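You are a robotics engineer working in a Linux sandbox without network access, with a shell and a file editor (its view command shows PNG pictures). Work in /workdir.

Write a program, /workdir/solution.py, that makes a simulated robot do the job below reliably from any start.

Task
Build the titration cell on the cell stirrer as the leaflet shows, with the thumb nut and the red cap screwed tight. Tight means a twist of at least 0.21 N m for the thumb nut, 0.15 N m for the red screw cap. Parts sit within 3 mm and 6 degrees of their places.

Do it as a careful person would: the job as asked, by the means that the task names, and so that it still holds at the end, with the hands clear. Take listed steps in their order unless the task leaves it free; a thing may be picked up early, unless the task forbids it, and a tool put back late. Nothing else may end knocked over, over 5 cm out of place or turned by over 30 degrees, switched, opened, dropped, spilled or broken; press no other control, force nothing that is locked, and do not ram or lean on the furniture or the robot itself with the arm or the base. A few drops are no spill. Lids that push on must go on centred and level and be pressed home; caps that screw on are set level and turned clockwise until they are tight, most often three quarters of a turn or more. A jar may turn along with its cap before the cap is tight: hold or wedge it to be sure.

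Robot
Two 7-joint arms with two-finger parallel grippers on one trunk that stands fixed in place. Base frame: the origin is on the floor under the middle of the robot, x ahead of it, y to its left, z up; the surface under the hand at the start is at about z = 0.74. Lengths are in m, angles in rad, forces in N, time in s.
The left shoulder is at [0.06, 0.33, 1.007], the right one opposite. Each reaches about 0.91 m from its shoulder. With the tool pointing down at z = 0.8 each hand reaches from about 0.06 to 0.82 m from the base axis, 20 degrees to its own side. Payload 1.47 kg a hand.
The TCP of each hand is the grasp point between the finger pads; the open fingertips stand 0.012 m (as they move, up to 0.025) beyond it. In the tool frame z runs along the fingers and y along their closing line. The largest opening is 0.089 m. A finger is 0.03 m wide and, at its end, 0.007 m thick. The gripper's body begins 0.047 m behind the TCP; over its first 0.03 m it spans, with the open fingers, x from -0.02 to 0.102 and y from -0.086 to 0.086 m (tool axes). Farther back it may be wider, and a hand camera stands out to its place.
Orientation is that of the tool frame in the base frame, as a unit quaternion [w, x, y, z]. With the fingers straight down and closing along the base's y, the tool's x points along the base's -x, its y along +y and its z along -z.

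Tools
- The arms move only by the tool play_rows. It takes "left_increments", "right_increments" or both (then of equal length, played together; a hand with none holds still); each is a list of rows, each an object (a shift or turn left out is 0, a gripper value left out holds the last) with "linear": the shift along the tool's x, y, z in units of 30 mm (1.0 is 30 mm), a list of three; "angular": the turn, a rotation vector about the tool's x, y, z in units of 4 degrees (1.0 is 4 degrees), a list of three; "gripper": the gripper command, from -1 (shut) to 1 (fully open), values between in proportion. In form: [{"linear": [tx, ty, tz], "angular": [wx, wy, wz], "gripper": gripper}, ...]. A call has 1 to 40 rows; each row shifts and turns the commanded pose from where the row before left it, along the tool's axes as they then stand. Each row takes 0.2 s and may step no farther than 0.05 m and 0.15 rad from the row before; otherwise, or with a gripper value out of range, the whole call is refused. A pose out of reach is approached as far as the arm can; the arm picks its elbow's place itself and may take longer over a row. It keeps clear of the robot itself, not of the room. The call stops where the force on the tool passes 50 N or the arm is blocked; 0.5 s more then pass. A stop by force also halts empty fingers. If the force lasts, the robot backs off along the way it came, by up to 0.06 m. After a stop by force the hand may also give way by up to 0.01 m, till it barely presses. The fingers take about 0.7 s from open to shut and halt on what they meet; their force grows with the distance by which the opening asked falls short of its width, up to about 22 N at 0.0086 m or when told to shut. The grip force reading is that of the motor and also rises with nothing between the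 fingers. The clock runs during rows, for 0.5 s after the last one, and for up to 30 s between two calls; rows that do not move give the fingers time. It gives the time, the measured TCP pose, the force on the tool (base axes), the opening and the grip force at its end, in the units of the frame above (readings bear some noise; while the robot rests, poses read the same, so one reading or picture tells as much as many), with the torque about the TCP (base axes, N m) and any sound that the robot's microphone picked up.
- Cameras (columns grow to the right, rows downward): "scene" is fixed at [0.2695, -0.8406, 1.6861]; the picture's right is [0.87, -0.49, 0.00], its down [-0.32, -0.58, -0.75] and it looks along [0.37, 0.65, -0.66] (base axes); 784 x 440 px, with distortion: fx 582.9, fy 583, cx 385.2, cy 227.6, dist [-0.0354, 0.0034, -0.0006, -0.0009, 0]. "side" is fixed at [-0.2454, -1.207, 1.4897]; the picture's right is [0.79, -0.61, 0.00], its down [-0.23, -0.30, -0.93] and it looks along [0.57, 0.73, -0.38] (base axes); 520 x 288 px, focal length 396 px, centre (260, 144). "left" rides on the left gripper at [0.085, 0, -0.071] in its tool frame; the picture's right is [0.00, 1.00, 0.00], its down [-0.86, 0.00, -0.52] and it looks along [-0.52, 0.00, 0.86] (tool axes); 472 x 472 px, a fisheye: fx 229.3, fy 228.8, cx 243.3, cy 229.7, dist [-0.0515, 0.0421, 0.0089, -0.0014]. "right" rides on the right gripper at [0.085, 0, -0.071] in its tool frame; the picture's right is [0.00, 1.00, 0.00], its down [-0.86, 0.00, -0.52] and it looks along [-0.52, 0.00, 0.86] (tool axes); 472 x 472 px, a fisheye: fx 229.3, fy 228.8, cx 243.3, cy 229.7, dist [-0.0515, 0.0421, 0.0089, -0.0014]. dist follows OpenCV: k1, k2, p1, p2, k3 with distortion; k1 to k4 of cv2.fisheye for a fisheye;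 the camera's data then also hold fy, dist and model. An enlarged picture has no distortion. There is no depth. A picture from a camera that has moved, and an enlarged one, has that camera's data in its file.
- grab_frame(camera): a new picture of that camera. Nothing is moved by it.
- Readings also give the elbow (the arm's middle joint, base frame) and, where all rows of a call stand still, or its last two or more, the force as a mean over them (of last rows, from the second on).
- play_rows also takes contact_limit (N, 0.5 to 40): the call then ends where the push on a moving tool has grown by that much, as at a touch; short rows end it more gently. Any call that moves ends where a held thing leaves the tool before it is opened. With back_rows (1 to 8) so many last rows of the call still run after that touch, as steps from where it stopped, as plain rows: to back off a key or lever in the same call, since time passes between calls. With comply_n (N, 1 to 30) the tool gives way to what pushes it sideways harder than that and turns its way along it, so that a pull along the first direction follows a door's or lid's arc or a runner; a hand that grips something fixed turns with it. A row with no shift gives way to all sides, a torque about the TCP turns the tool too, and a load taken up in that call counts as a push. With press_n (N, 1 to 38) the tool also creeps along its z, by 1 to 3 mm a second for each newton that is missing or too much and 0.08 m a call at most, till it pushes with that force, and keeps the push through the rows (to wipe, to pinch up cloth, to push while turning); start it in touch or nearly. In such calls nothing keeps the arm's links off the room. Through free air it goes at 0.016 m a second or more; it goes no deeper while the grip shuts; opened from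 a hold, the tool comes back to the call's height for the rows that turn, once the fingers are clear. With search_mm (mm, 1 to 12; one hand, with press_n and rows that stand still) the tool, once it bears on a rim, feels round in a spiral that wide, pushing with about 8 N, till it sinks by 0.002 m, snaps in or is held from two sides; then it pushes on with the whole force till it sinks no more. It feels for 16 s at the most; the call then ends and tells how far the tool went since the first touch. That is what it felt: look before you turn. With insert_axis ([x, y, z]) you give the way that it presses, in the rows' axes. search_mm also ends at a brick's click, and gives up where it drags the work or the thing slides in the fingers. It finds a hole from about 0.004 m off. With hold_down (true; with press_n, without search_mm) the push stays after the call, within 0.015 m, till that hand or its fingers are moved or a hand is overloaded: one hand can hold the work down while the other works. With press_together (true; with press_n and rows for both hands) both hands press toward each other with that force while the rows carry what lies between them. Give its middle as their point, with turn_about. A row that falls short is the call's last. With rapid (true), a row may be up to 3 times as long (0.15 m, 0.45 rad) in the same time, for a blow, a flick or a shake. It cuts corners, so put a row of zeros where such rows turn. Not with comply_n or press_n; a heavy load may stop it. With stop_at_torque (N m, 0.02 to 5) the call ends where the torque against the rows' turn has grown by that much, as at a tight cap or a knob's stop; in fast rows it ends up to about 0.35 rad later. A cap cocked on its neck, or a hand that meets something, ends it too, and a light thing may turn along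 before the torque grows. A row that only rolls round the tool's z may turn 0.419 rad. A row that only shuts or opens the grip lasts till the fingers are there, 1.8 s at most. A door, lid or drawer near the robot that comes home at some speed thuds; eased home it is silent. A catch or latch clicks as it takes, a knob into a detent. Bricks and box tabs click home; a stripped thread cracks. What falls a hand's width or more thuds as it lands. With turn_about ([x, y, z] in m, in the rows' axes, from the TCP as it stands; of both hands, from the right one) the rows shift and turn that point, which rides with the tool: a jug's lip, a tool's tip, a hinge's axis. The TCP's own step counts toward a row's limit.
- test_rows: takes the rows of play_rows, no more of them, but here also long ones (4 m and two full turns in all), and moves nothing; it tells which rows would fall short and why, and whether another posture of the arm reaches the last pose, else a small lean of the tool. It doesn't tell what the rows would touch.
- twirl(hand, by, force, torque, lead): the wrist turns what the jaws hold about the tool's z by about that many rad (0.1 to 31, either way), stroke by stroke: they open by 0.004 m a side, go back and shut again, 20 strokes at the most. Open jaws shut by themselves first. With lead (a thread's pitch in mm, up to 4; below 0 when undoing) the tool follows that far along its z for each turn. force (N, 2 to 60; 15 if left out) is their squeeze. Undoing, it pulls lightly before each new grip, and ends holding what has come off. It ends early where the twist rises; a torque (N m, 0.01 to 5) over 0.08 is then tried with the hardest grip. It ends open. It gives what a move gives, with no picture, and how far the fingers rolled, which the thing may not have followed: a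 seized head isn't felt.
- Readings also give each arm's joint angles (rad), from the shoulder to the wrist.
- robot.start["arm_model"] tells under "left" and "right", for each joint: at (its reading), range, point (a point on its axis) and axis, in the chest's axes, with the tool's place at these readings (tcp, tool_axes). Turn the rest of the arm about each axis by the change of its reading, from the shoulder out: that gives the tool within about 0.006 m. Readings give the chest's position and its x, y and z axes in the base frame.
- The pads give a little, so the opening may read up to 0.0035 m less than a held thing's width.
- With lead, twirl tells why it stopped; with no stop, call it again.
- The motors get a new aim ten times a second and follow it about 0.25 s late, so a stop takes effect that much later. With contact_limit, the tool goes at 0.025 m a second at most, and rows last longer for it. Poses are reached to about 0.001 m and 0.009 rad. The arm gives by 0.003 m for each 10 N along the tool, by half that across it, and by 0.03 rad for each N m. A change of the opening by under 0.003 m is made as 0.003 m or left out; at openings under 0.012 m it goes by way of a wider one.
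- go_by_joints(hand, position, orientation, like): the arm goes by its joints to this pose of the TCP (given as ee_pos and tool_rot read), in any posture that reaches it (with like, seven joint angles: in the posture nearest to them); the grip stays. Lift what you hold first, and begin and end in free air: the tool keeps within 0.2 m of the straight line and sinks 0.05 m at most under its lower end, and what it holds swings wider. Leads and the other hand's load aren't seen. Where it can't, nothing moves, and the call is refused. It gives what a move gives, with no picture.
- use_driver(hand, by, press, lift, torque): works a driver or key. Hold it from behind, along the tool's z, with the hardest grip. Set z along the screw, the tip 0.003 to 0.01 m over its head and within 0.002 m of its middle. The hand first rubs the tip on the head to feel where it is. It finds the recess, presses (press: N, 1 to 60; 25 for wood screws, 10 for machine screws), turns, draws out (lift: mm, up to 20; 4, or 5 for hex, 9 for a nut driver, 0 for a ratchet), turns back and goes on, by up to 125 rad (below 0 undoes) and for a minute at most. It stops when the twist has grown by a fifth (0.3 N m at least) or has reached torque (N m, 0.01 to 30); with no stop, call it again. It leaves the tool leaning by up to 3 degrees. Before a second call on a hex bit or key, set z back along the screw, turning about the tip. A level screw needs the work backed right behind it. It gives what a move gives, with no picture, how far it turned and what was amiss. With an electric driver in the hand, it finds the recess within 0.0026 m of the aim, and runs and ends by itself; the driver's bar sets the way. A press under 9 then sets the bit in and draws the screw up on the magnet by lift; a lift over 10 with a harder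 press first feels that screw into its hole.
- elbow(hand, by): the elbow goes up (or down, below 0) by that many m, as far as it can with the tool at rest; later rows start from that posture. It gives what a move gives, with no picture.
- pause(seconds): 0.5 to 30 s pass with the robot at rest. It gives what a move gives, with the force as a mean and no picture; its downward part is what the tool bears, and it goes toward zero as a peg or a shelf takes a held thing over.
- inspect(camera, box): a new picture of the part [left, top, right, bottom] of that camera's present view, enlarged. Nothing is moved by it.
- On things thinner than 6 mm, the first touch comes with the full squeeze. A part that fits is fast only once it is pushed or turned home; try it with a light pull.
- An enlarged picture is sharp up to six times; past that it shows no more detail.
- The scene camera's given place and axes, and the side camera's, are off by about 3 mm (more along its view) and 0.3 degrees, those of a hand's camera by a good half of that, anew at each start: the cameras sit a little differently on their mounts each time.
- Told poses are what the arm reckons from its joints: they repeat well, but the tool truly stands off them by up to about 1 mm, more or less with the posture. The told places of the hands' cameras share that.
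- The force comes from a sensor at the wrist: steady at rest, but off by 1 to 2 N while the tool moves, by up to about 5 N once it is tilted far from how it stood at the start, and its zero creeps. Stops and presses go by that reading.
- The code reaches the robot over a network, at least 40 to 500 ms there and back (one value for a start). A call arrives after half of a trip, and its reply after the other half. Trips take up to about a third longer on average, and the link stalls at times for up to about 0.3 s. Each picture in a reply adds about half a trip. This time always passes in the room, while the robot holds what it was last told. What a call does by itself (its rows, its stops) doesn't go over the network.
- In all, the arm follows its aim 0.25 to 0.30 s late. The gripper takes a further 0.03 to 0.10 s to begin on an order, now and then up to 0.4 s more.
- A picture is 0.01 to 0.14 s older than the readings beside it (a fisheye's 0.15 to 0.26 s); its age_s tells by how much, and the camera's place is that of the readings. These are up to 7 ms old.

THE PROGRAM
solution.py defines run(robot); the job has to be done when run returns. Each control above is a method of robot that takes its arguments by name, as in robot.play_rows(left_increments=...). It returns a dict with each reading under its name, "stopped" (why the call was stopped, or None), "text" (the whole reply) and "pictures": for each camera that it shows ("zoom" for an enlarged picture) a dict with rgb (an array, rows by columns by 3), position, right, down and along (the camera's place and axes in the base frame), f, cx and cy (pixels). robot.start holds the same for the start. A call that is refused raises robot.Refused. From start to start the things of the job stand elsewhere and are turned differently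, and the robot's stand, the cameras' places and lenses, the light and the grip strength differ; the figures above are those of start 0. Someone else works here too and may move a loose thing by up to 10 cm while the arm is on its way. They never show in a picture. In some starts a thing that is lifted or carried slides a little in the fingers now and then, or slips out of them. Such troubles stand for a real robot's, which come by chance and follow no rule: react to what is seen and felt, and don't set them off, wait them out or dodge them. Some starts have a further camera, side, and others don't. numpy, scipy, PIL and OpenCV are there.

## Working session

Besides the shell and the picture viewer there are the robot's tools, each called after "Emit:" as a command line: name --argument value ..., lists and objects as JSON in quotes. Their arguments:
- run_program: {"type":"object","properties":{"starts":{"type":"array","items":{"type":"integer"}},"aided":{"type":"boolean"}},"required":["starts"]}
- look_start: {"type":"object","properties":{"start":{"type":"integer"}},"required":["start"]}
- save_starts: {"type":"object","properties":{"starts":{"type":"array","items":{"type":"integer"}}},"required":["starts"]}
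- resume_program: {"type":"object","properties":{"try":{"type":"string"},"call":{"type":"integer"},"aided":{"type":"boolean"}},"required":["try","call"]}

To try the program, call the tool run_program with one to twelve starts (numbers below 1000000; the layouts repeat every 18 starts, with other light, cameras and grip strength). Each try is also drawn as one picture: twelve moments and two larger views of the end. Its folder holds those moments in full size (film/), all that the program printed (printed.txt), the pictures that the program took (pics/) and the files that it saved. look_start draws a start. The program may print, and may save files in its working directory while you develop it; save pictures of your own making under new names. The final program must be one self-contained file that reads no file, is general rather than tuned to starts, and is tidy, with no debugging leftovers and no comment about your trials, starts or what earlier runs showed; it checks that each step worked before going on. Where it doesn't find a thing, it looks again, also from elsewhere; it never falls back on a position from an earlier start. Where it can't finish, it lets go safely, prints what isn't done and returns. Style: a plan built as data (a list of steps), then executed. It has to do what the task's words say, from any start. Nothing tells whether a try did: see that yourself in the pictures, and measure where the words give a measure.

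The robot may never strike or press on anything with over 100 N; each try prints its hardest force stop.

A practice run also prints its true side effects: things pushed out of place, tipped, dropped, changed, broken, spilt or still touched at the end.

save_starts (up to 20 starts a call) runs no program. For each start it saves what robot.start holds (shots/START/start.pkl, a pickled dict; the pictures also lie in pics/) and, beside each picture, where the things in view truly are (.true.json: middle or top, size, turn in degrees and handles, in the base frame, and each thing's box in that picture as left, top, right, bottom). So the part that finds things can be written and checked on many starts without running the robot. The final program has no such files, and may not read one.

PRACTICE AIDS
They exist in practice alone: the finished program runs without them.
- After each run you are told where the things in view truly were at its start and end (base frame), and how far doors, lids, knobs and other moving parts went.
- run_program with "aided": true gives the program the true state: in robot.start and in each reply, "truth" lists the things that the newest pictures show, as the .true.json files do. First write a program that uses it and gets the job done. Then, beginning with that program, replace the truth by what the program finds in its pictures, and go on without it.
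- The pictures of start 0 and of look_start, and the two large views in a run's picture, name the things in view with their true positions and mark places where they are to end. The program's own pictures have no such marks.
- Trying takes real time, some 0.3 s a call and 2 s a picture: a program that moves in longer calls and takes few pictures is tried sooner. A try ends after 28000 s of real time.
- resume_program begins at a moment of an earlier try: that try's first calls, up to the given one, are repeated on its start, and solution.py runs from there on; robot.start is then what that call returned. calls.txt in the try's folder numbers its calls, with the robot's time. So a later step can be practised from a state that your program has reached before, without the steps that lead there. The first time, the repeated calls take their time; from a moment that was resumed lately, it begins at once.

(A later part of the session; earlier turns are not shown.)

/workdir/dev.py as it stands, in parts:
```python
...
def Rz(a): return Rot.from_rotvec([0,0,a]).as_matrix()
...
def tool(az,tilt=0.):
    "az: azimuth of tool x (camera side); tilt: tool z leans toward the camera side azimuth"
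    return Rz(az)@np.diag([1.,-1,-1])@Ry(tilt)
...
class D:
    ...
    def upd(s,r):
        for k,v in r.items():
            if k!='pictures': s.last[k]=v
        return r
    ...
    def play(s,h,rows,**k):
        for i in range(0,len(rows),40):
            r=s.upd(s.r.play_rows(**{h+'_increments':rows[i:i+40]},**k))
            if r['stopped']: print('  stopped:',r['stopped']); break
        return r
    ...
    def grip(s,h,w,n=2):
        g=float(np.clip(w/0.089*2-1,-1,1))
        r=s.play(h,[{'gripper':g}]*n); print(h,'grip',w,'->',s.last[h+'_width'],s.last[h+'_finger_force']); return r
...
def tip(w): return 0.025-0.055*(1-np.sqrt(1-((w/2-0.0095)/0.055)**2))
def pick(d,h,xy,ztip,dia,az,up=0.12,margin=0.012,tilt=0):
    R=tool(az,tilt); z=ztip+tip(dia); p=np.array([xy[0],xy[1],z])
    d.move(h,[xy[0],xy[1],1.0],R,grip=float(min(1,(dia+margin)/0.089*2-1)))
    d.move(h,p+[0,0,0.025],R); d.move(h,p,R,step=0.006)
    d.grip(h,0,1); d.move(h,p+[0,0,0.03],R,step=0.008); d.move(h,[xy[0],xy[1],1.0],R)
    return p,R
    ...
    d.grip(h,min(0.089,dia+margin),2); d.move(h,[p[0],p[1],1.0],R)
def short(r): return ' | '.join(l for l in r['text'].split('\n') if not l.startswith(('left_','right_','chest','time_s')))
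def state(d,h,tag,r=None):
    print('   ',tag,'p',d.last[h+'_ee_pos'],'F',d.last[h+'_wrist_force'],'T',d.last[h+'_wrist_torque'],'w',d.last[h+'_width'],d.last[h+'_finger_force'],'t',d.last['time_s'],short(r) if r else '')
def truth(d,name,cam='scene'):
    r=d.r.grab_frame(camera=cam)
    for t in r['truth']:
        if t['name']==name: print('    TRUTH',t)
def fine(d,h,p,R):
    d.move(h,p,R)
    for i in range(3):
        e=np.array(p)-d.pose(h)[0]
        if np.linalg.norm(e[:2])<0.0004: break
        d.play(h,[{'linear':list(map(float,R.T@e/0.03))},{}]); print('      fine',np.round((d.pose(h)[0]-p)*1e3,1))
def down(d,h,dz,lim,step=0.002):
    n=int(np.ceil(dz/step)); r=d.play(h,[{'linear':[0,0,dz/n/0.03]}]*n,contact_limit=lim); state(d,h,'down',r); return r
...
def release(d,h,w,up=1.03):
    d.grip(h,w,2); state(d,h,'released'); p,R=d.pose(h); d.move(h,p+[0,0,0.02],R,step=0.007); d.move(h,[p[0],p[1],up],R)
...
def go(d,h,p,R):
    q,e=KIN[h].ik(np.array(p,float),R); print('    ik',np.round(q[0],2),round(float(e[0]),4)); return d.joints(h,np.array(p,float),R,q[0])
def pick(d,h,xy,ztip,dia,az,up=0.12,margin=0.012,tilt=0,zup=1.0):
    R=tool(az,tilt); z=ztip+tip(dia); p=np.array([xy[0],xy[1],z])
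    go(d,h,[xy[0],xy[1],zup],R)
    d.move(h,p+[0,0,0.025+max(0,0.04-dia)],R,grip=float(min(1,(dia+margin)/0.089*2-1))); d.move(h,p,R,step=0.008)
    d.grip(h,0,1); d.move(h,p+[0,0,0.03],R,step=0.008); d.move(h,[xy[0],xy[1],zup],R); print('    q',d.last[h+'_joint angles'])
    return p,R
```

Emit:
run_program --starts '[4,13]' --aided true

```text
start 4: the program ran to its end; ended at 97 s after 59 calls; force stops 0; side effects: kc nut is still touched; picture: runs/009_start4/film.png
truly, at the start (base frame, m): cell stirrer middle [0.386, -0.149, 0.831], turned 114.0 degrees; glass cell body middle [0.383, 0.099, 0.79], turned 38.0 degrees; stirring disc middle [0.608, 0.143, 0.745], turned 132.0 degrees; cell lid middle [0.469, 0.301, 0.76], turned -99.0 degrees; rubber septum middle [0.565, -0.304, 0.774], turned -99.0 degrees; wide joint sleeve middle [0.582, -0.185, 0.772], turned -99.0 degrees; narrow joint sleeve middle [0.576, -0.225, 0.772], turned -99.0 degrees; narrow joint sleeve middle [0.571, -0.265, 0.772], turned -99.0 degrees; generator electrode middle [0.678, -0.075, 0.785], turned 149.0 degrees; orange drying tube middle [0.628, -0.233, 0.793], turned -99.0 degrees; black indicator electrode middle [0.622, -0.272, 0.796], turned -99.0 degrees; gas inlet tube middle [0.616, -0.312, 0.794], turned -99.0 degrees; thumb nut middle [0.407, -0.036, 0.748], turned 164.0 degrees; red screw cap middle [0.605, 0.025, 0.751], turned -106.0 degrees; electrode holder middle [0.599, -0.249, 0.757], turned -99.0 degrees; turntable knob middle [0.5, -0.495, 0.748], turned 90.0 degrees
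truly, at the end (base frame, m): cell stirrer middle [0.386, -0.149, 0.831], turned 114.0 degrees; glass cell body middle [0.403, -0.142, 0.832], turned 126.0 degrees; stirring disc middle [0.402, -0.141, 0.791], turned -131.0 degrees; cell lid middle [0.386, -0.149, 0.896], turned 114.0 degrees; rubber septum middle [0.565, -0.304, 0.774], turned -99.0 degrees; wide joint sleeve middle [0.582, -0.185, 0.772], turned -99.0 degrees; narrow joint sleeve middle [0.576, -0.225, 0.772], turned -99.0 degrees; narrow joint sleeve middle [0.571, -0.265, 0.772], turned -99.0 degrees; generator electrode middle [0.678, -0.075, 0.785], turned 149.0 degrees; orange drying tube middle [0.628, -0.233, 0.793], turned -99.0 degrees; black indicator electrode middle [0.622, -0.272, 0.796], turned -99.0 degrees; gas inlet tube middle [0.616, -0.312, 0.794], turned -99.0 degrees; thumb nut middle [0.34, -0.169, 0.926], turned 163.0 degrees; red screw cap middle [0.605, 0.025, 0.751], turned -106.0 degrees; electrode holder middle [0.599, -0.249, 0.757], turned -99.0 degrees; turntable knob middle [0.5, -0.495, 0.748], turned 90.0 degrees
 0.0 t 70.3
    TRUTH {'name': 'cell lid', 'centre': [0.386, -0.149, 0.896], 'size': [0.087, 0.123, 0.041], 'yaw': 114.0, 'tilt': 0, 'foot_top_z': [0.875, 0.916]}
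    ik [ 0.08 -0.3   0.    2.02  0.    1.42 -1.49] 0.0
left joints [0.45 0.3  1.08] err [ 0.9 -1.4 -0.7] [0.094, -0.295, -0.01, 2.021, -0.005, 1.412, -1.489] None t 72.8
    ik [ 0.7  -0.07  0.    2.02  0.    1.19 -0.69] 0.0
right joints [ 0.407 -0.036  1.   ] err [-0.4  0.7  0.2] [0.651, -0.068, 0.051, 2.019, 0.005, 1.19, -0.702] None t 75.2
right move [ 0.407  -0.036   0.8058] err [ 1.4 -0.4  0.1] 0.21 F [-0.1, 0.2, 0.1] w 0.04 0.0 t 76.7
right move [ 0.407  -0.036   0.7688] err [-0.6 -0.2 -0.8] 0.34 F [-0.1, 0.1, 0.0] w 0.04 0.1 t 78.3
right grip 0 -> 0.028 28.0
right move [ 0.407  -0.036   0.7988] err [0.1 0.  0.6] 0.34 F [0.0, 0.0, -0.1] w 0.028 27.5 t 80.8
right move [ 0.407 -0.036  1.   ] err [-0.3 -2.2 -1. ] 0.56 F [0.1, 0.1, -0.6] w 0.028 28.4 t 82.6
    q [0.672, -0.075, 0.024, 2.033, 0.009, 1.182, -0.71]
    ik [ 0.52 -0.53  0.    2.35 -0.    1.32 -0.88] 0.0
right joints [ 0.3403 -0.1693  1.03  ] err [ 0.1 -0.6  0.2] [0.518, -0.534, 0.002, 2.353, 0.0, 1.323, -0.873] None t 83.8
right move [ 0.3403 -0.1693  0.9538] err [0.5 0.6 0.2] 0.46 F [0.1, 0.1, 0.2] w 0.028 27.9 t 84.8
      fine [-0.8  0.  -0.6]
      fine [ 0.9 -0.3  0.2]
      fine [-0.8  0.2  0.5]
  stopped: stopped in row 6 (right hand): the force on the tool changed by as much as was asked; the commanded pose now lies on the row's line, as far along as the tool got
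    down p [0.34, -0.17, 0.9464] F [1.1, -1.6, -0.6] T [-0.04, -0.07, -0.01] w 0.0275 27.7 t 89.4 right joints allow a turn about the tool's z of: [5.061, -3.316] | stopped in row 6 (right hand): the force on the tool changed by as much as was asked; the commanded pose now lies on the row's line, as far along as the tool got
  stopped: stopped in row 8 (right hand): it sank and bears again, or is held from two sides; the commanded pose is now the measured one
    press 6 p [0.3399, -0.1698, 0.9453] F [0.4, -1.0, 0.2] T [0.04, -0.03, 0.0] w 0.0275 28.0 t 97.3 right joints allow a turn about the tool's z of: [4.887, -3.142] | the right tool went since the first touch: [-0.0003, -0.0002, 0.0] | stopped in row 8 (right hand): it sank and bears again, or is held from two sides; the commanded pose is now the measured one
    TRUTH {'name': 'thumb nut', 'centre': [0.34, -0.169, 0.926], 'size': [0.028, 0.027, 0.016], 'yaw': 163.0, 'tilt': 0, 'foot_top_z': [0.918, 0.934]}

start 13: the program ran to its end; ended at 56 s after 37 calls; force stops 3, the hardest at 50 N; side effects: none; picture: runs/009_start13/film.png
truly, at the start (base frame, m): cell stirrer middle [0.502, -0.011, 0.831], turned -95.0 degrees; glass cell body middle [0.563, 0.33, 0.79], turned 27.0 degrees; stirring disc middle [0.463, 0.118, 0.745], turned -43.0 degrees; cell lid middle [0.782, 0.247, 0.76], turned -87.0 degrees; rubber septum middle [0.55, -0.292, 0.774], turned -100.0 degrees; wide joint sleeve middle [0.571, -0.174, 0.772], turned -100.0 degrees; narrow joint sleeve middle [0.564, -0.213, 0.772], turned -100.0 degrees; narrow joint sleeve middle [0.557, -0.253, 0.772], turned -100.0 degrees; generator electrode middle [0.572, -0.108, 0.785], turned 62.0 degrees; orange drying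 tube middle [0.615, -0.222, 0.793], turned -100.0 degrees; black indicator electrode middle [0.608, -0.261, 0.796], turned -100.0 degrees; gas inlet tube middle [0.602, -0.301, 0.794], turned -100.0 degrees; thumb nut middle [0.632, 0.233, 0.748], turned -134.0 degrees; red screw cap middle [0.585, 0.144, 0.751], turned -107.0 degrees; electrode holder middle [0.586, -0.237, 0.757], turned -100.0 degrees; cell leaflet middle [0.815, -0.074, 0.873], turned -95.0 degrees
truly, at the end (base frame, m): cell stirrer middle [0.502, -0.011, 0.831], turned -95.0 degrees; glass cell body middle [0.563, 0.33, 0.79], turned 27.0 degrees; stirring disc middle [0.463, 0.118, 0.745], turned -43.0 degrees; cell lid middle [0.782, 0.247, 0.76], turned -87.0 degrees; rubber septum middle [0.55, -0.292, 0.774], turned -100.0 degrees; wide joint sleeve middle [0.571, -0.174, 0.772], turned -100.0 degrees; narrow joint sleeve middle [0.564, -0.213, 0.772], turned -100.0 degrees; narrow joint sleeve middle [0.557, -0.253, 0.772], turned -100.0 degrees; generator electrode middle [0.572, -0.108, 0.785], turned 62.0 degrees; orange drying tube middle [0.615, -0.222, 0.793], turned -100.0 degrees; black indicator electrode middle [0.608, -0.261, 0.796], turned -100.0 degrees; gas inlet tube middle [0.602, -0.301, 0.794], turned -100.0 degrees; thumb nut middle [0.632, 0.233, 0.748], turned -134.0 degrees; red screw cap middle [0.585, 0.144, 0.751], turned -107.0 degrees; electrode holder middle [0.586, -0.237, 0.757], turned -100.0 degrees
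t the tool's z of: [0.524, -6.109] | stops so far: 3, the hardest at 50 N
    still p [0.3887, -0.0006, 0.8343] F [0.3, -0.1, 0.2] T [0.01, 0.03, 0.0] w 0.0612 0.1 t 32.2 right joints allow a turn about the tool's z of: [0.524, -6.109] | stops so far: 3, the hardest at 50 N
right grip 0.075 -> 0.0751 0.1
    open p [0.3887, -0.0006, 0.8343] F [0.3, -0.1, 0.1] T [0.02, 0.04, 0.0] w 0.0751 0.1 t 33.6 
    still p [0.3887, -0.0006, 0.8343] F [0.1, -0.3, 0.4] T [0.05, 0.01, 0.0] w 0.0751 0.0 t 34.8 right joints allow a turn about the tool's z of: [0.524, -6.109] | stops so far: 3, the hardest at 50 N
    up10 p [0.388, -0.0011, 0.8446] F [0.1, 0.0, 0.0] T [0.01, 0.02, 0.0] w 0.0751 0.1 t 35.8 right joints allow a turn about the tool's z of: [0.524, -6.109] | stops so far: 3, the hardest at 50 N
    up10 p [0.3887, -0.001, 0.8543] F [-0.2, 0.0, 0.0] T [0.0, -0.03, 0.0] w 0.0751 0.0 t 36.7 right joints allow a turn about the tool's z of: [0.524, -6.109] | stops so far: 3, the hardest at 50 N
    up10 p [0.3885, -0.0007, 0.8649] F [0.3, 0.2, -0.2] T [-0.02, 0.04, 0.0] w 0.0751 0.0 t 37.9 right joints allow a turn about the tool's z of: [0.524, -6.109] | stops so far: 3, the hardest at 50 N
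right move [ 3.8850e-01 -7.0000e-04  1.0449e+00] err [ 0.1 -0.4 -0.1] 0.11 F [0.1, 0.1, -0.2] w 0.0751 0.1 t 39.6
    x30 p [0.3673, -0.0221, 1.044] F [-0.2, -0.5, -0.2] T [0.05, -0.02, -0.01] w 0.0751 0.1 t 40.6 
    pause p [0.3677, -0.0212, 1.0447] F [-0.1, 0.2, -0.2] T [-0.03, -0.02, 0.0] w 0.0751 0.2 t 42.3 
    x30 p [0.3456, -0.0427, 1.0448] F [-0.3, -0.2, -0.1] T [0.0, -0.03, 0.01] w 0.0751 0.0 t 43.3 
    pause p [0.3464, -0.0423, 1.0443] F [-0.1, 0.1, -0.1] T [-0.02, 0.0, 0.0] w 0.0751 0.0 t 45.2 
    x30 p [0.3676, -0.0211, 1.0446] F [-0.2, 0.1, 0.0] T [-0.01, -0.03, 0.0] w 0.0751 0.1 t 46.2 
    pause p [0.3674, -0.0214, 1.0445] F [-0.1, -0.1, 0.1] T [0.01, -0.02, 0.0] w 0.0751 0.1 t 47.9 
    x30 p [0.3888, -0.001, 1.045] F [0.2, -0.1, 0.2] T [0.01, 0.02, -0.01] w 0.0751 0.0 t 49.1 
    pause p [0.3886, -0.0007, 1.0449] F [0.2, 0.0, 0.2] T [0.0, 0.02, 0.0] w 0.0751 0.1 t 50.9 
    x30 p [0.3673, -0.0214, 1.0441] F [0.0, -0.2, -0.3] T [0.02, 0.01, -0.01] w 0.0751 0.0 t 51.9 
    pause p [0.3676, -0.0213, 1.0444] F [0.0, -0.1, 0.2] T [0.02, 0.0, 0.0] w 0.0751 0.1 t 53.7 
    x30 p [0.3457, -0.0424, 1.0442] F [-0.5, -0.1, -0.3] T [0.01, -0.06, -0.01] w 0.0751 0.0 t 54.6 
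    pause p [0.3461, -0.0425, 1.0443] F [-0.3, 0.0, 0.3] T [0.0, -0.05, 0.0] w 0.0751 0.0 t 56.4
```

```bash
cd /workdir; sed -i "s/'left_','right_','chest','time_s'/'left_','right_','chest','time_s','left joints','right joints','stopped in','stops so'/" dev.py; sed -n 1,26p runs/009_start13/printed.txt | cut -c1-260; grep -A14 "0.9384\|lid az" runs/009_start4/printed.txt | head -20| cut -c1-200; tail -2 runs/009_start4/calls.txt
```

```text
left move [0.42 0.25 1.08] err [-0.5  0.1 -0.4] 0.16 F [0.3, -0.6, 0.3] w 0.0888 0.1 t 1.1
    ik [0.65 0.19 0.   1.71 0.   1.24 2.31] 0.0
right joints [ 0.4841 -0.0094  1.    ] err [-0.1 -0.2 -0.8] [0.721, 0.188, -0.08, 1.716, 0.014, 1.237, 2.293] None t 7.4
  stopped: stopped in row 5 (right hand): the force on the tool passed its limit at 50 N (the readings are from after the stop); the commanded pose is now the measured one
right move [ 0.4841 -0.0094  0.83  ] err [-0.2  0.9 56.2] 0.26 F [-0.2, -0.2, -0.3] w 0.0888 0.1 t 9.2
  stopped: stopped in row 7 (right hand): the force on the tool passed its limit at 50 N (the readings are from after the stop); the commanded pose is now the measured one
right move [ 0.4841 -0.0094  0.8056] err [ 0.  10.1 62.5] 6.24 F [-8.0, 2.3, 1.3] w 0.088 0.0 t 11.3
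  stopped: stopped in row 1 (right hand): the force on the tool passed its limit at 50 N (the readings are from after the stop); the commanded pose is now the measured one
right grip 0 -> 0.0612 0.0
    gripped p [0.4885, -0.0001, 0.8724] F [-0.6, 1.0, 0.1] T [-0.07, -0.03, 0.04] w 0.0612 0.0 t 12.5 
right move [ 4.785e-01 -1.000e-04  8.724e-01] err [ 0.  -0.1  0.8] 0.11 F [-0.7, 0.2, 0.8] w 0.0612 0.0 t 14.1
    drag p [0.4785, -0.0002, 0.8732] F [-0.7, 0.2, 0.8] T [-0.02, -0.07, 0.0] w 0.0612 0.0 t 14.1 
    TRUTH {'name': 'cell stirrer', 'centre': [0.502, -0.011, 0.831], 'size': [0.11, 0.15, 0.181], 'yaw': -95.0, 'tilt': 0, 'foot_top_z': [0.74, 0.921]}
right move [ 4.685e-01 -2.000e-04  8.732e-01] err [ 0.  -0.6 -1. ] 0.38 F [0.2, 0.0, 0.0] w 0.0612 0.0 t 16.0
    drag p [0.4685, -0.0008, 0.8722] F [0.2, 0.0, 0.0] T [0.0, 0.03, 0.0] w 0.0612 0.0 t 16.0 
    TRUTH {'name': 'cell stirrer', 'centre': [0.502, -0.011, 0.831], 'size': [0.11, 0.15, 0.181], 'yaw': -95.0, 'tilt': 0, 'foot_top_z': [0.74, 0.921]}
right move [ 4.585e-01 -8.000e-04  8.722e-01] err [0.4 0.2 0.4] 0.19 F [0.3, 0.3, 0.1] w 0.0612 0.1 t 17.9
    drag p [0.4589, -0.0006, 0.8726] F [0.3, 0.3, 0.1] T [-0.04, 0.05, 0.0] w 0.0612 0.1 t 17.9 
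    TRUTH {'name': 'cell stirrer', 'centre': [0.502, -0.011, 0.831], 'size': [0.11, 0.15, 0.181], 'yaw': -95.0, 'tilt': 0, 'foot_top_z': [0.74, 0.921]}
right move [ 4.589e-01 -6.000e-04  8.876e-01] err [0.2 0.1 0.3] 0.19 F [0.2, 0.0, -0.1] w 0.0612 0.0 t 20.3
    lift p [0.4591, -0.0005, 0.8879] F [0.2, 0.0, -0.1] T [-0.01, 0.03, 0.0] w 0.0612 0.0 t 20.3 
    TRUTH {'name': 'cell stirrer', 'centre': [0.502, -0.011, 0.831], 'size': [0.11, 0.15, 0.181], 'yaw': -95.0, 'tilt': 0, 'foot_top_z': [0.74, 0.921]}
right move [ 3.891e-01 -5.000e-04  8.879e-01] err [-1.3  0.1 -0.5] 0.27 F [0.0, -0.2, 0.2] w 0.0612 0.1 t 24.4
    carry p [0.3878, -0.0004, 0.8874] F [0.0, -0.2, 0.2] T [0.03, -0.01, 0.0] w 0.0612 0.1 t 24.4 
    TRUTH {'name': 'cell stirrer', 'centre': [0.502, -0.011, 0.831], 'size': [0.11, 0.15, 0.181], 'yaw': -95.0, 'tilt': 0, 'foot_top_z': [0.74, 0.921]}
    down p [0.388, -0.0004, 0.8675] F [0.3, 0.2, 0.3] T [-0.02, 0.04, 0.01] w 0.0612 0.1 t 27.6 right joints allow a turn about the tool's z of: [0.524, -6.109] | stops so far: 3, the hardest at 50 N
left move [ 0.4024 -0.1417  0.9384] err [-0.  -0.   0.8] 0.16 F [-1.0, -0.4, 0.2] w 0.0861 27.3 t 58.4
  stopped: stopped in row 13 (left hand): the force on the tool changed by as much as was asked; the commanded pose now lies on the row's line, as far along as the tool got
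    down p [0.4024, -0.1417, 0.896] F [-1.5, -0.7, 0.7] T [0.02, -0.03, -0.01] w 0.0861 27.4 t 61.7 left joints allow a turn about the tool's z of: [1.396, -5.411] | stopped in row 13 (left hand): the
    press 10 p [0.4026, -0.1421, 0.8959] F [-2.9, -0.1, 7.5] T [0.2, 0.04, 0.06] w 0.0861 27.0 t 63.8 left joints allow a turn about the tool's z of: [1.396, -5.411]
    press 25 p [0.4031, -0.1428, 0.8942] F [-5.7, 6.5, 24.8] T [0.47, 0.27, -0.19] w 0.0864 27.7 t 66.0 left joints allow a turn about the tool's z of: [1.396, -5.411]
left grip 0.089 -> 0.0888 0.1
    released p [0.4031, -0.1424, 0.8943] F [-0.1, 0.1, 0.1] T [-0.02, -0.01, 0.01] w 0.0888 0.1 t 67.8 
left move [ 0.4031 -0.1424  0.9143] err [ -0.9   1.3 -17.1] 0.0 F [-0.2, -0.1, 0.1] w 0.0888 0.1 t 68.9
left move [ 0.4031 -0.1424  1.03  ] err [ 0.5 -0.2 -0.7] 0.11 F [0.0, -0.2, -0.3] w 0.0888 0.0 t 70.3
    TRUTH {'name': 'cell lid', 'centre': [0.386, -0.149, 0.896], 'size': [0.087, 0.123, 0.041], 'yaw': 114.0, 'tilt': 0, 'foot_top_z': [0.875, 0.916]}
    ik [ 0.08 -0.3   0.    2.02  0.    1.42 -1.49] 0.0
left joints [0.45 0.3  1.08] err [ 0.9 -1.4 -0.7] [0.094, -0.295, -0.01, 2.021, -0.005, 1.412, -1.489] None t 72.8
    ik [ 0.7  -0.07  0.    2.02  0.    1.19 -0.69] 0.0
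right joints [ 0.407 -0.036  1.   ] err [-0.4  0.7  0.2] [0.651, -0.068, 0.051, 2.019, 0.005, 1.19, -0.702] None t 75.2
right move [ 0.407  -0.036   0.8058] err [ 1.4 -0.4  0.1] 0.21 F [-0.1, 0.2, 0.1] w 0.04 0.0 t 76.7
58 97.3 s play_rows
59 97.3 s grab_frame
```

```bash
cd /workdir
cat > e7.py <<'EOF'
def run(robot):
    d=D(robot); rad=np.radians
    S=np.array([0.386,-0.149,0]); yaw=rad(114); Q=Rz(yaw)
    def at(x,y,z): p=S+Q@[x,y-0.018,0]; p[2]=z; return p
    h='right'
    for i in range(4):
        r=d.upd(robot.twirl(hand=h,by=12,force=15,torque=0.3,lead=1.5)); state(d,h,'twirl',r); print(r['stopped']); truth(d,'thumb nut',h)
        if r['stopped']: break
    d.grip(h,0,1); r=d.play(h,[{'angular':[0,0,0.15]}]*30,stop_at_torque=0.3); state(d,h,'check',r); truth(d,'thumb nut',h)
    release(d,h,0.04); truth(d,'cell lid',h); truth(d,'cell stirrer',h)
    pick(d,h,[0.565,-0.304],0.776,0.017,rad(80)); R=tool(yaw)
    z=0.916+0.002+tip(0.017); go(d,h,at(0,-0.027,1.03),R); fine(d,h,at(0,-0.027,z+0.01),R); down(d,h,0.016,4,0.001); truth(d,'rubber septum',h); down(d,h,0.014,20,0.0005); truth(d,'rubber septum',h)
    release(d,h,0.027); truth(d,'rubber septum',h)
    pick(d,h,[0.605,0.025],0.748,0.027,rad(80))
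    z=0.924+0.008+tip(0.027); go(d,h,at(0,-0.027,1.03),R); fine(d,h,at(0,-0.027,z+0.003),R); down(d,h,0.03,4,0.002); truth(d,'red screw cap',h)
    for i in range(4):
        r=d.upd(robot.twirl(hand=h,by=12,force=15,torque=0.22,lead=2.5)); state(d,h,'twirl',r); print(r['stopped']); truth(d,'red screw cap',h)
        if r['stopped']: break
    d.grip(h,0,1); r=d.play(h,[{'angular':[0,0,0.15]}]*30,stop_at_torque=0.2); state(d,h,'check',r); truth(d,'red screw cap',h)
    release(d,h,0.04); truth(d,'cell lid',h); truth(d,'cell stirrer',h)
EOF
cat dev.py e7.py > solution.py
```

```text
(no output)
```

Emit:
resume_program --try "009_start4" --call 58 --aided true

```text
start 4: the program ran to its end; ended at 386 s after 58 calls; force stops 0; side effects: none; picture: runs/010_start4/film.png
truly, at the start (base frame, m): cell stirrer middle [0.386, -0.149, 0.831], turned 114.0 degrees; glass cell body middle [0.383, 0.099, 0.79], turned 38.0 degrees; stirring disc middle [0.608, 0.143, 0.745], turned 132.0 degrees; cell lid middle [0.469, 0.301, 0.76], turned -99.0 degrees; rubber septum middle [0.565, -0.304, 0.774], turned -99.0 degrees; wide joint sleeve middle [0.582, -0.185, 0.772], turned -99.0 degrees; narrow joint sleeve middle [0.576, -0.225, 0.772], turned -99.0 degrees; narrow joint sleeve middle [0.571, -0.265, 0.772], turned -99.0 degrees; generator electrode middle [0.678, -0.075, 0.785], turned 149.0 degrees; orange drying tube middle [0.628, -0.233, 0.793], turned -99.0 degrees; black indicator electrode middle [0.622, -0.272, 0.796], turned -99.0 degrees; gas inlet tube middle [0.616, -0.312, 0.794], turned -99.0 degrees; thumb nut middle [0.407, -0.036, 0.748], turned 164.0 degrees; red screw cap middle [0.605, 0.025, 0.751], turned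 -106.0 degrees; electrode holder middle [0.599, -0.249, 0.757], turned -99.0 degrees; turntable knob middle [0.5, -0.495, 0.748], turned 90.0 degrees
truly, at the end (base frame, m): cell stirrer middle [0.386, -0.149, 0.831], turned 115.0 degrees; glass cell body middle [0.402, -0.143, 0.832], turned 126.0 degrees; stirring disc middle [0.401, -0.141, 0.791], turned -131.0 degrees; cell lid middle [0.386, -0.149, 0.896], turned 114.0 degrees; rubber septum middle [0.565, -0.304, 0.774], turned -99.0 degrees; wide joint sleeve middle [0.582, -0.185, 0.772], turned -99.0 degrees; narrow joint sleeve middle [0.576, -0.225, 0.772], turned -99.0 degrees; narrow joint sleeve middle [0.571, -0.265, 0.772], turned -99.0 degrees; generator electrode middle [0.678, -0.075, 0.785], turned 149.0 degrees; orange drying tube middle [0.628, -0.233, 0.793], turned -99.0 degrees; black indicator electrode middle [0.622, -0.272, 0.796], turned -99.0 degrees; gas inlet tube middle [0.617, -0.312, 0.794], turned -99.0 degrees; thumb nut middle [0.34, -0.17, 0.918], turned 92.0 degrees; red screw cap middle [0.426, -0.131, 0.916], turned 108.0 degrees; electrode holder middle [0.599, -0.249, 0.757], turned -99.0 degrees
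962, -0.012, 1.489, -0.817]
    ik [ 0.5  -0.21  0.    2.08 -0.    1.27 -1.49] 0.0
right joints [ 0.4271 -0.1307  1.03  ] err [-0.5 -0.6 -1.3] [0.431, -0.206, 0.059, 2.082, 0.014, 1.265, -1.504] None t 309.3
right move [ 0.4271 -0.1307  0.9599] err [1.2 0.6 1. ] 0.12 F [0.2, -0.3, 0.0] w 0.0264 28.1 t 311.0
      fine [-0.3 -0.2  0.2]
  stopped: stopped in row 9 (right hand): the force on the tool changed by as much as was asked; the commanded pose now lies on the row's line, as far along as the tool got
    down p [0.4261, -0.1307, 0.9466] F [0.0, -0.6, 0.6] T [0.02, 0.06, 0.0] w 0.0264 28.3 t 314.3 
    TRUTH {'name': 'red screw cap', 'centre': [0.426, -0.131, 0.924], 'size': [0.027, 0.027, 0.022], 'yaw': -72.0, 'tilt': 0, 'foot_top_z': [0.913, 0.935]}
    twirl p [0.4261, -0.1311, 0.9408] F [0.2, -0.2, -0.1] T [0.01, 0.03, 0.0] w 0.0403 0.1 t 354.1 fingers rolled: 12.008 | strokes: 5
None
    TRUTH {'name': 'red screw cap', 'centre': [0.426, -0.131, 0.918], 'size': [0.027, 0.027, 0.022], 'yaw': -40.0, 'tilt': 0, 'foot_top_z': [0.907, 0.929]}
    twirl p [0.4265, -0.1314, 0.9395] F [0.3, 0.0, -0.1] T [-0.01, 0.03, 0.0] w 0.04 0.1 t 379.7 fingers rolled: 3.578 | strokes: 4 | stopped: the twist at the wrist rose to the torque asked for
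the twist at the wrist rose to the torque asked for
    TRUTH {'name': 'red screw cap', 'centre': [0.426, -0.131, 0.916], 'size': [0.027, 0.027, 0.022], 'yaw': 109.0, 'tilt': 0, 'foot_top_z': [0.906, 0.927]}
right grip 0 -> 0.0269 27.9
  stopped: stopped in row 4 (right hand): the torque grew by the amount asked; the commanded pose is now the measured one
    check p [0.4264, -0.1314, 0.9395] F [0.2, -0.1, -0.1] T [0.01, 0.03, 0.02] w 0.0269 27.9 t 382.3 
    TRUTH {'name': 'red screw cap', 'centre': [0.426, -0.131, 0.916], 'size': [0.027, 0.027, 0.022], 'yaw': 108.0, 'tilt': 0, 'foot_top_z': [0.906, 0.927]}
right grip 0.04 -> 0.04 0.0
    released p [0.4264, -0.1314, 0.9395] F [0.3, 0.0, -0.2] T [0.0, 0.05, 0.0] w 0.04 0.0 t 383.5 
right move [ 0.4264 -0.1314  0.9595] err [-0.2  0.   0.3] 0.0 F [0.3, -0.1, 0.0] w 0.04 0.1 t 384.7
right move [ 0.4264 -0.1314  1.03  ] err [0.1 0.6 0. ] 0.0 F [0.4, -0.2, -0.4] w 0.04 0.0 t 385.6
    TRUTH {'name': 'cell lid', 'centre': [0.386, -0.149, 0.896], 'size': [0.087, 0.123, 0.041], 'yaw': 114.0, 'tilt': 0, 'foot_top_z': [0.875, 0.916]}
    TRUTH {'name': 'cell stirrer', 'centre': [0.386, -0.149, 0.831], 'size': [0.11, 0.15, 0.181], 'yaw': 115.0, 'tilt': 0, 'foot_top_z': [0.74, 0.921]}
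```

```bash
cd /workdir; ls; ls runs
```

```text
dev.py
e1.py
e2.py
e3.py
e4.py
e5.py
e6.py
e7.py
mo.py
mont.py
ortho.py
pics
pk.py
runs
shots
solution.py
start0
summ.py
t.py
v
002_start0
003_start16
004_start11
005_start11
006_start11
008_start4
009_start13
009_start4
010_start4
```

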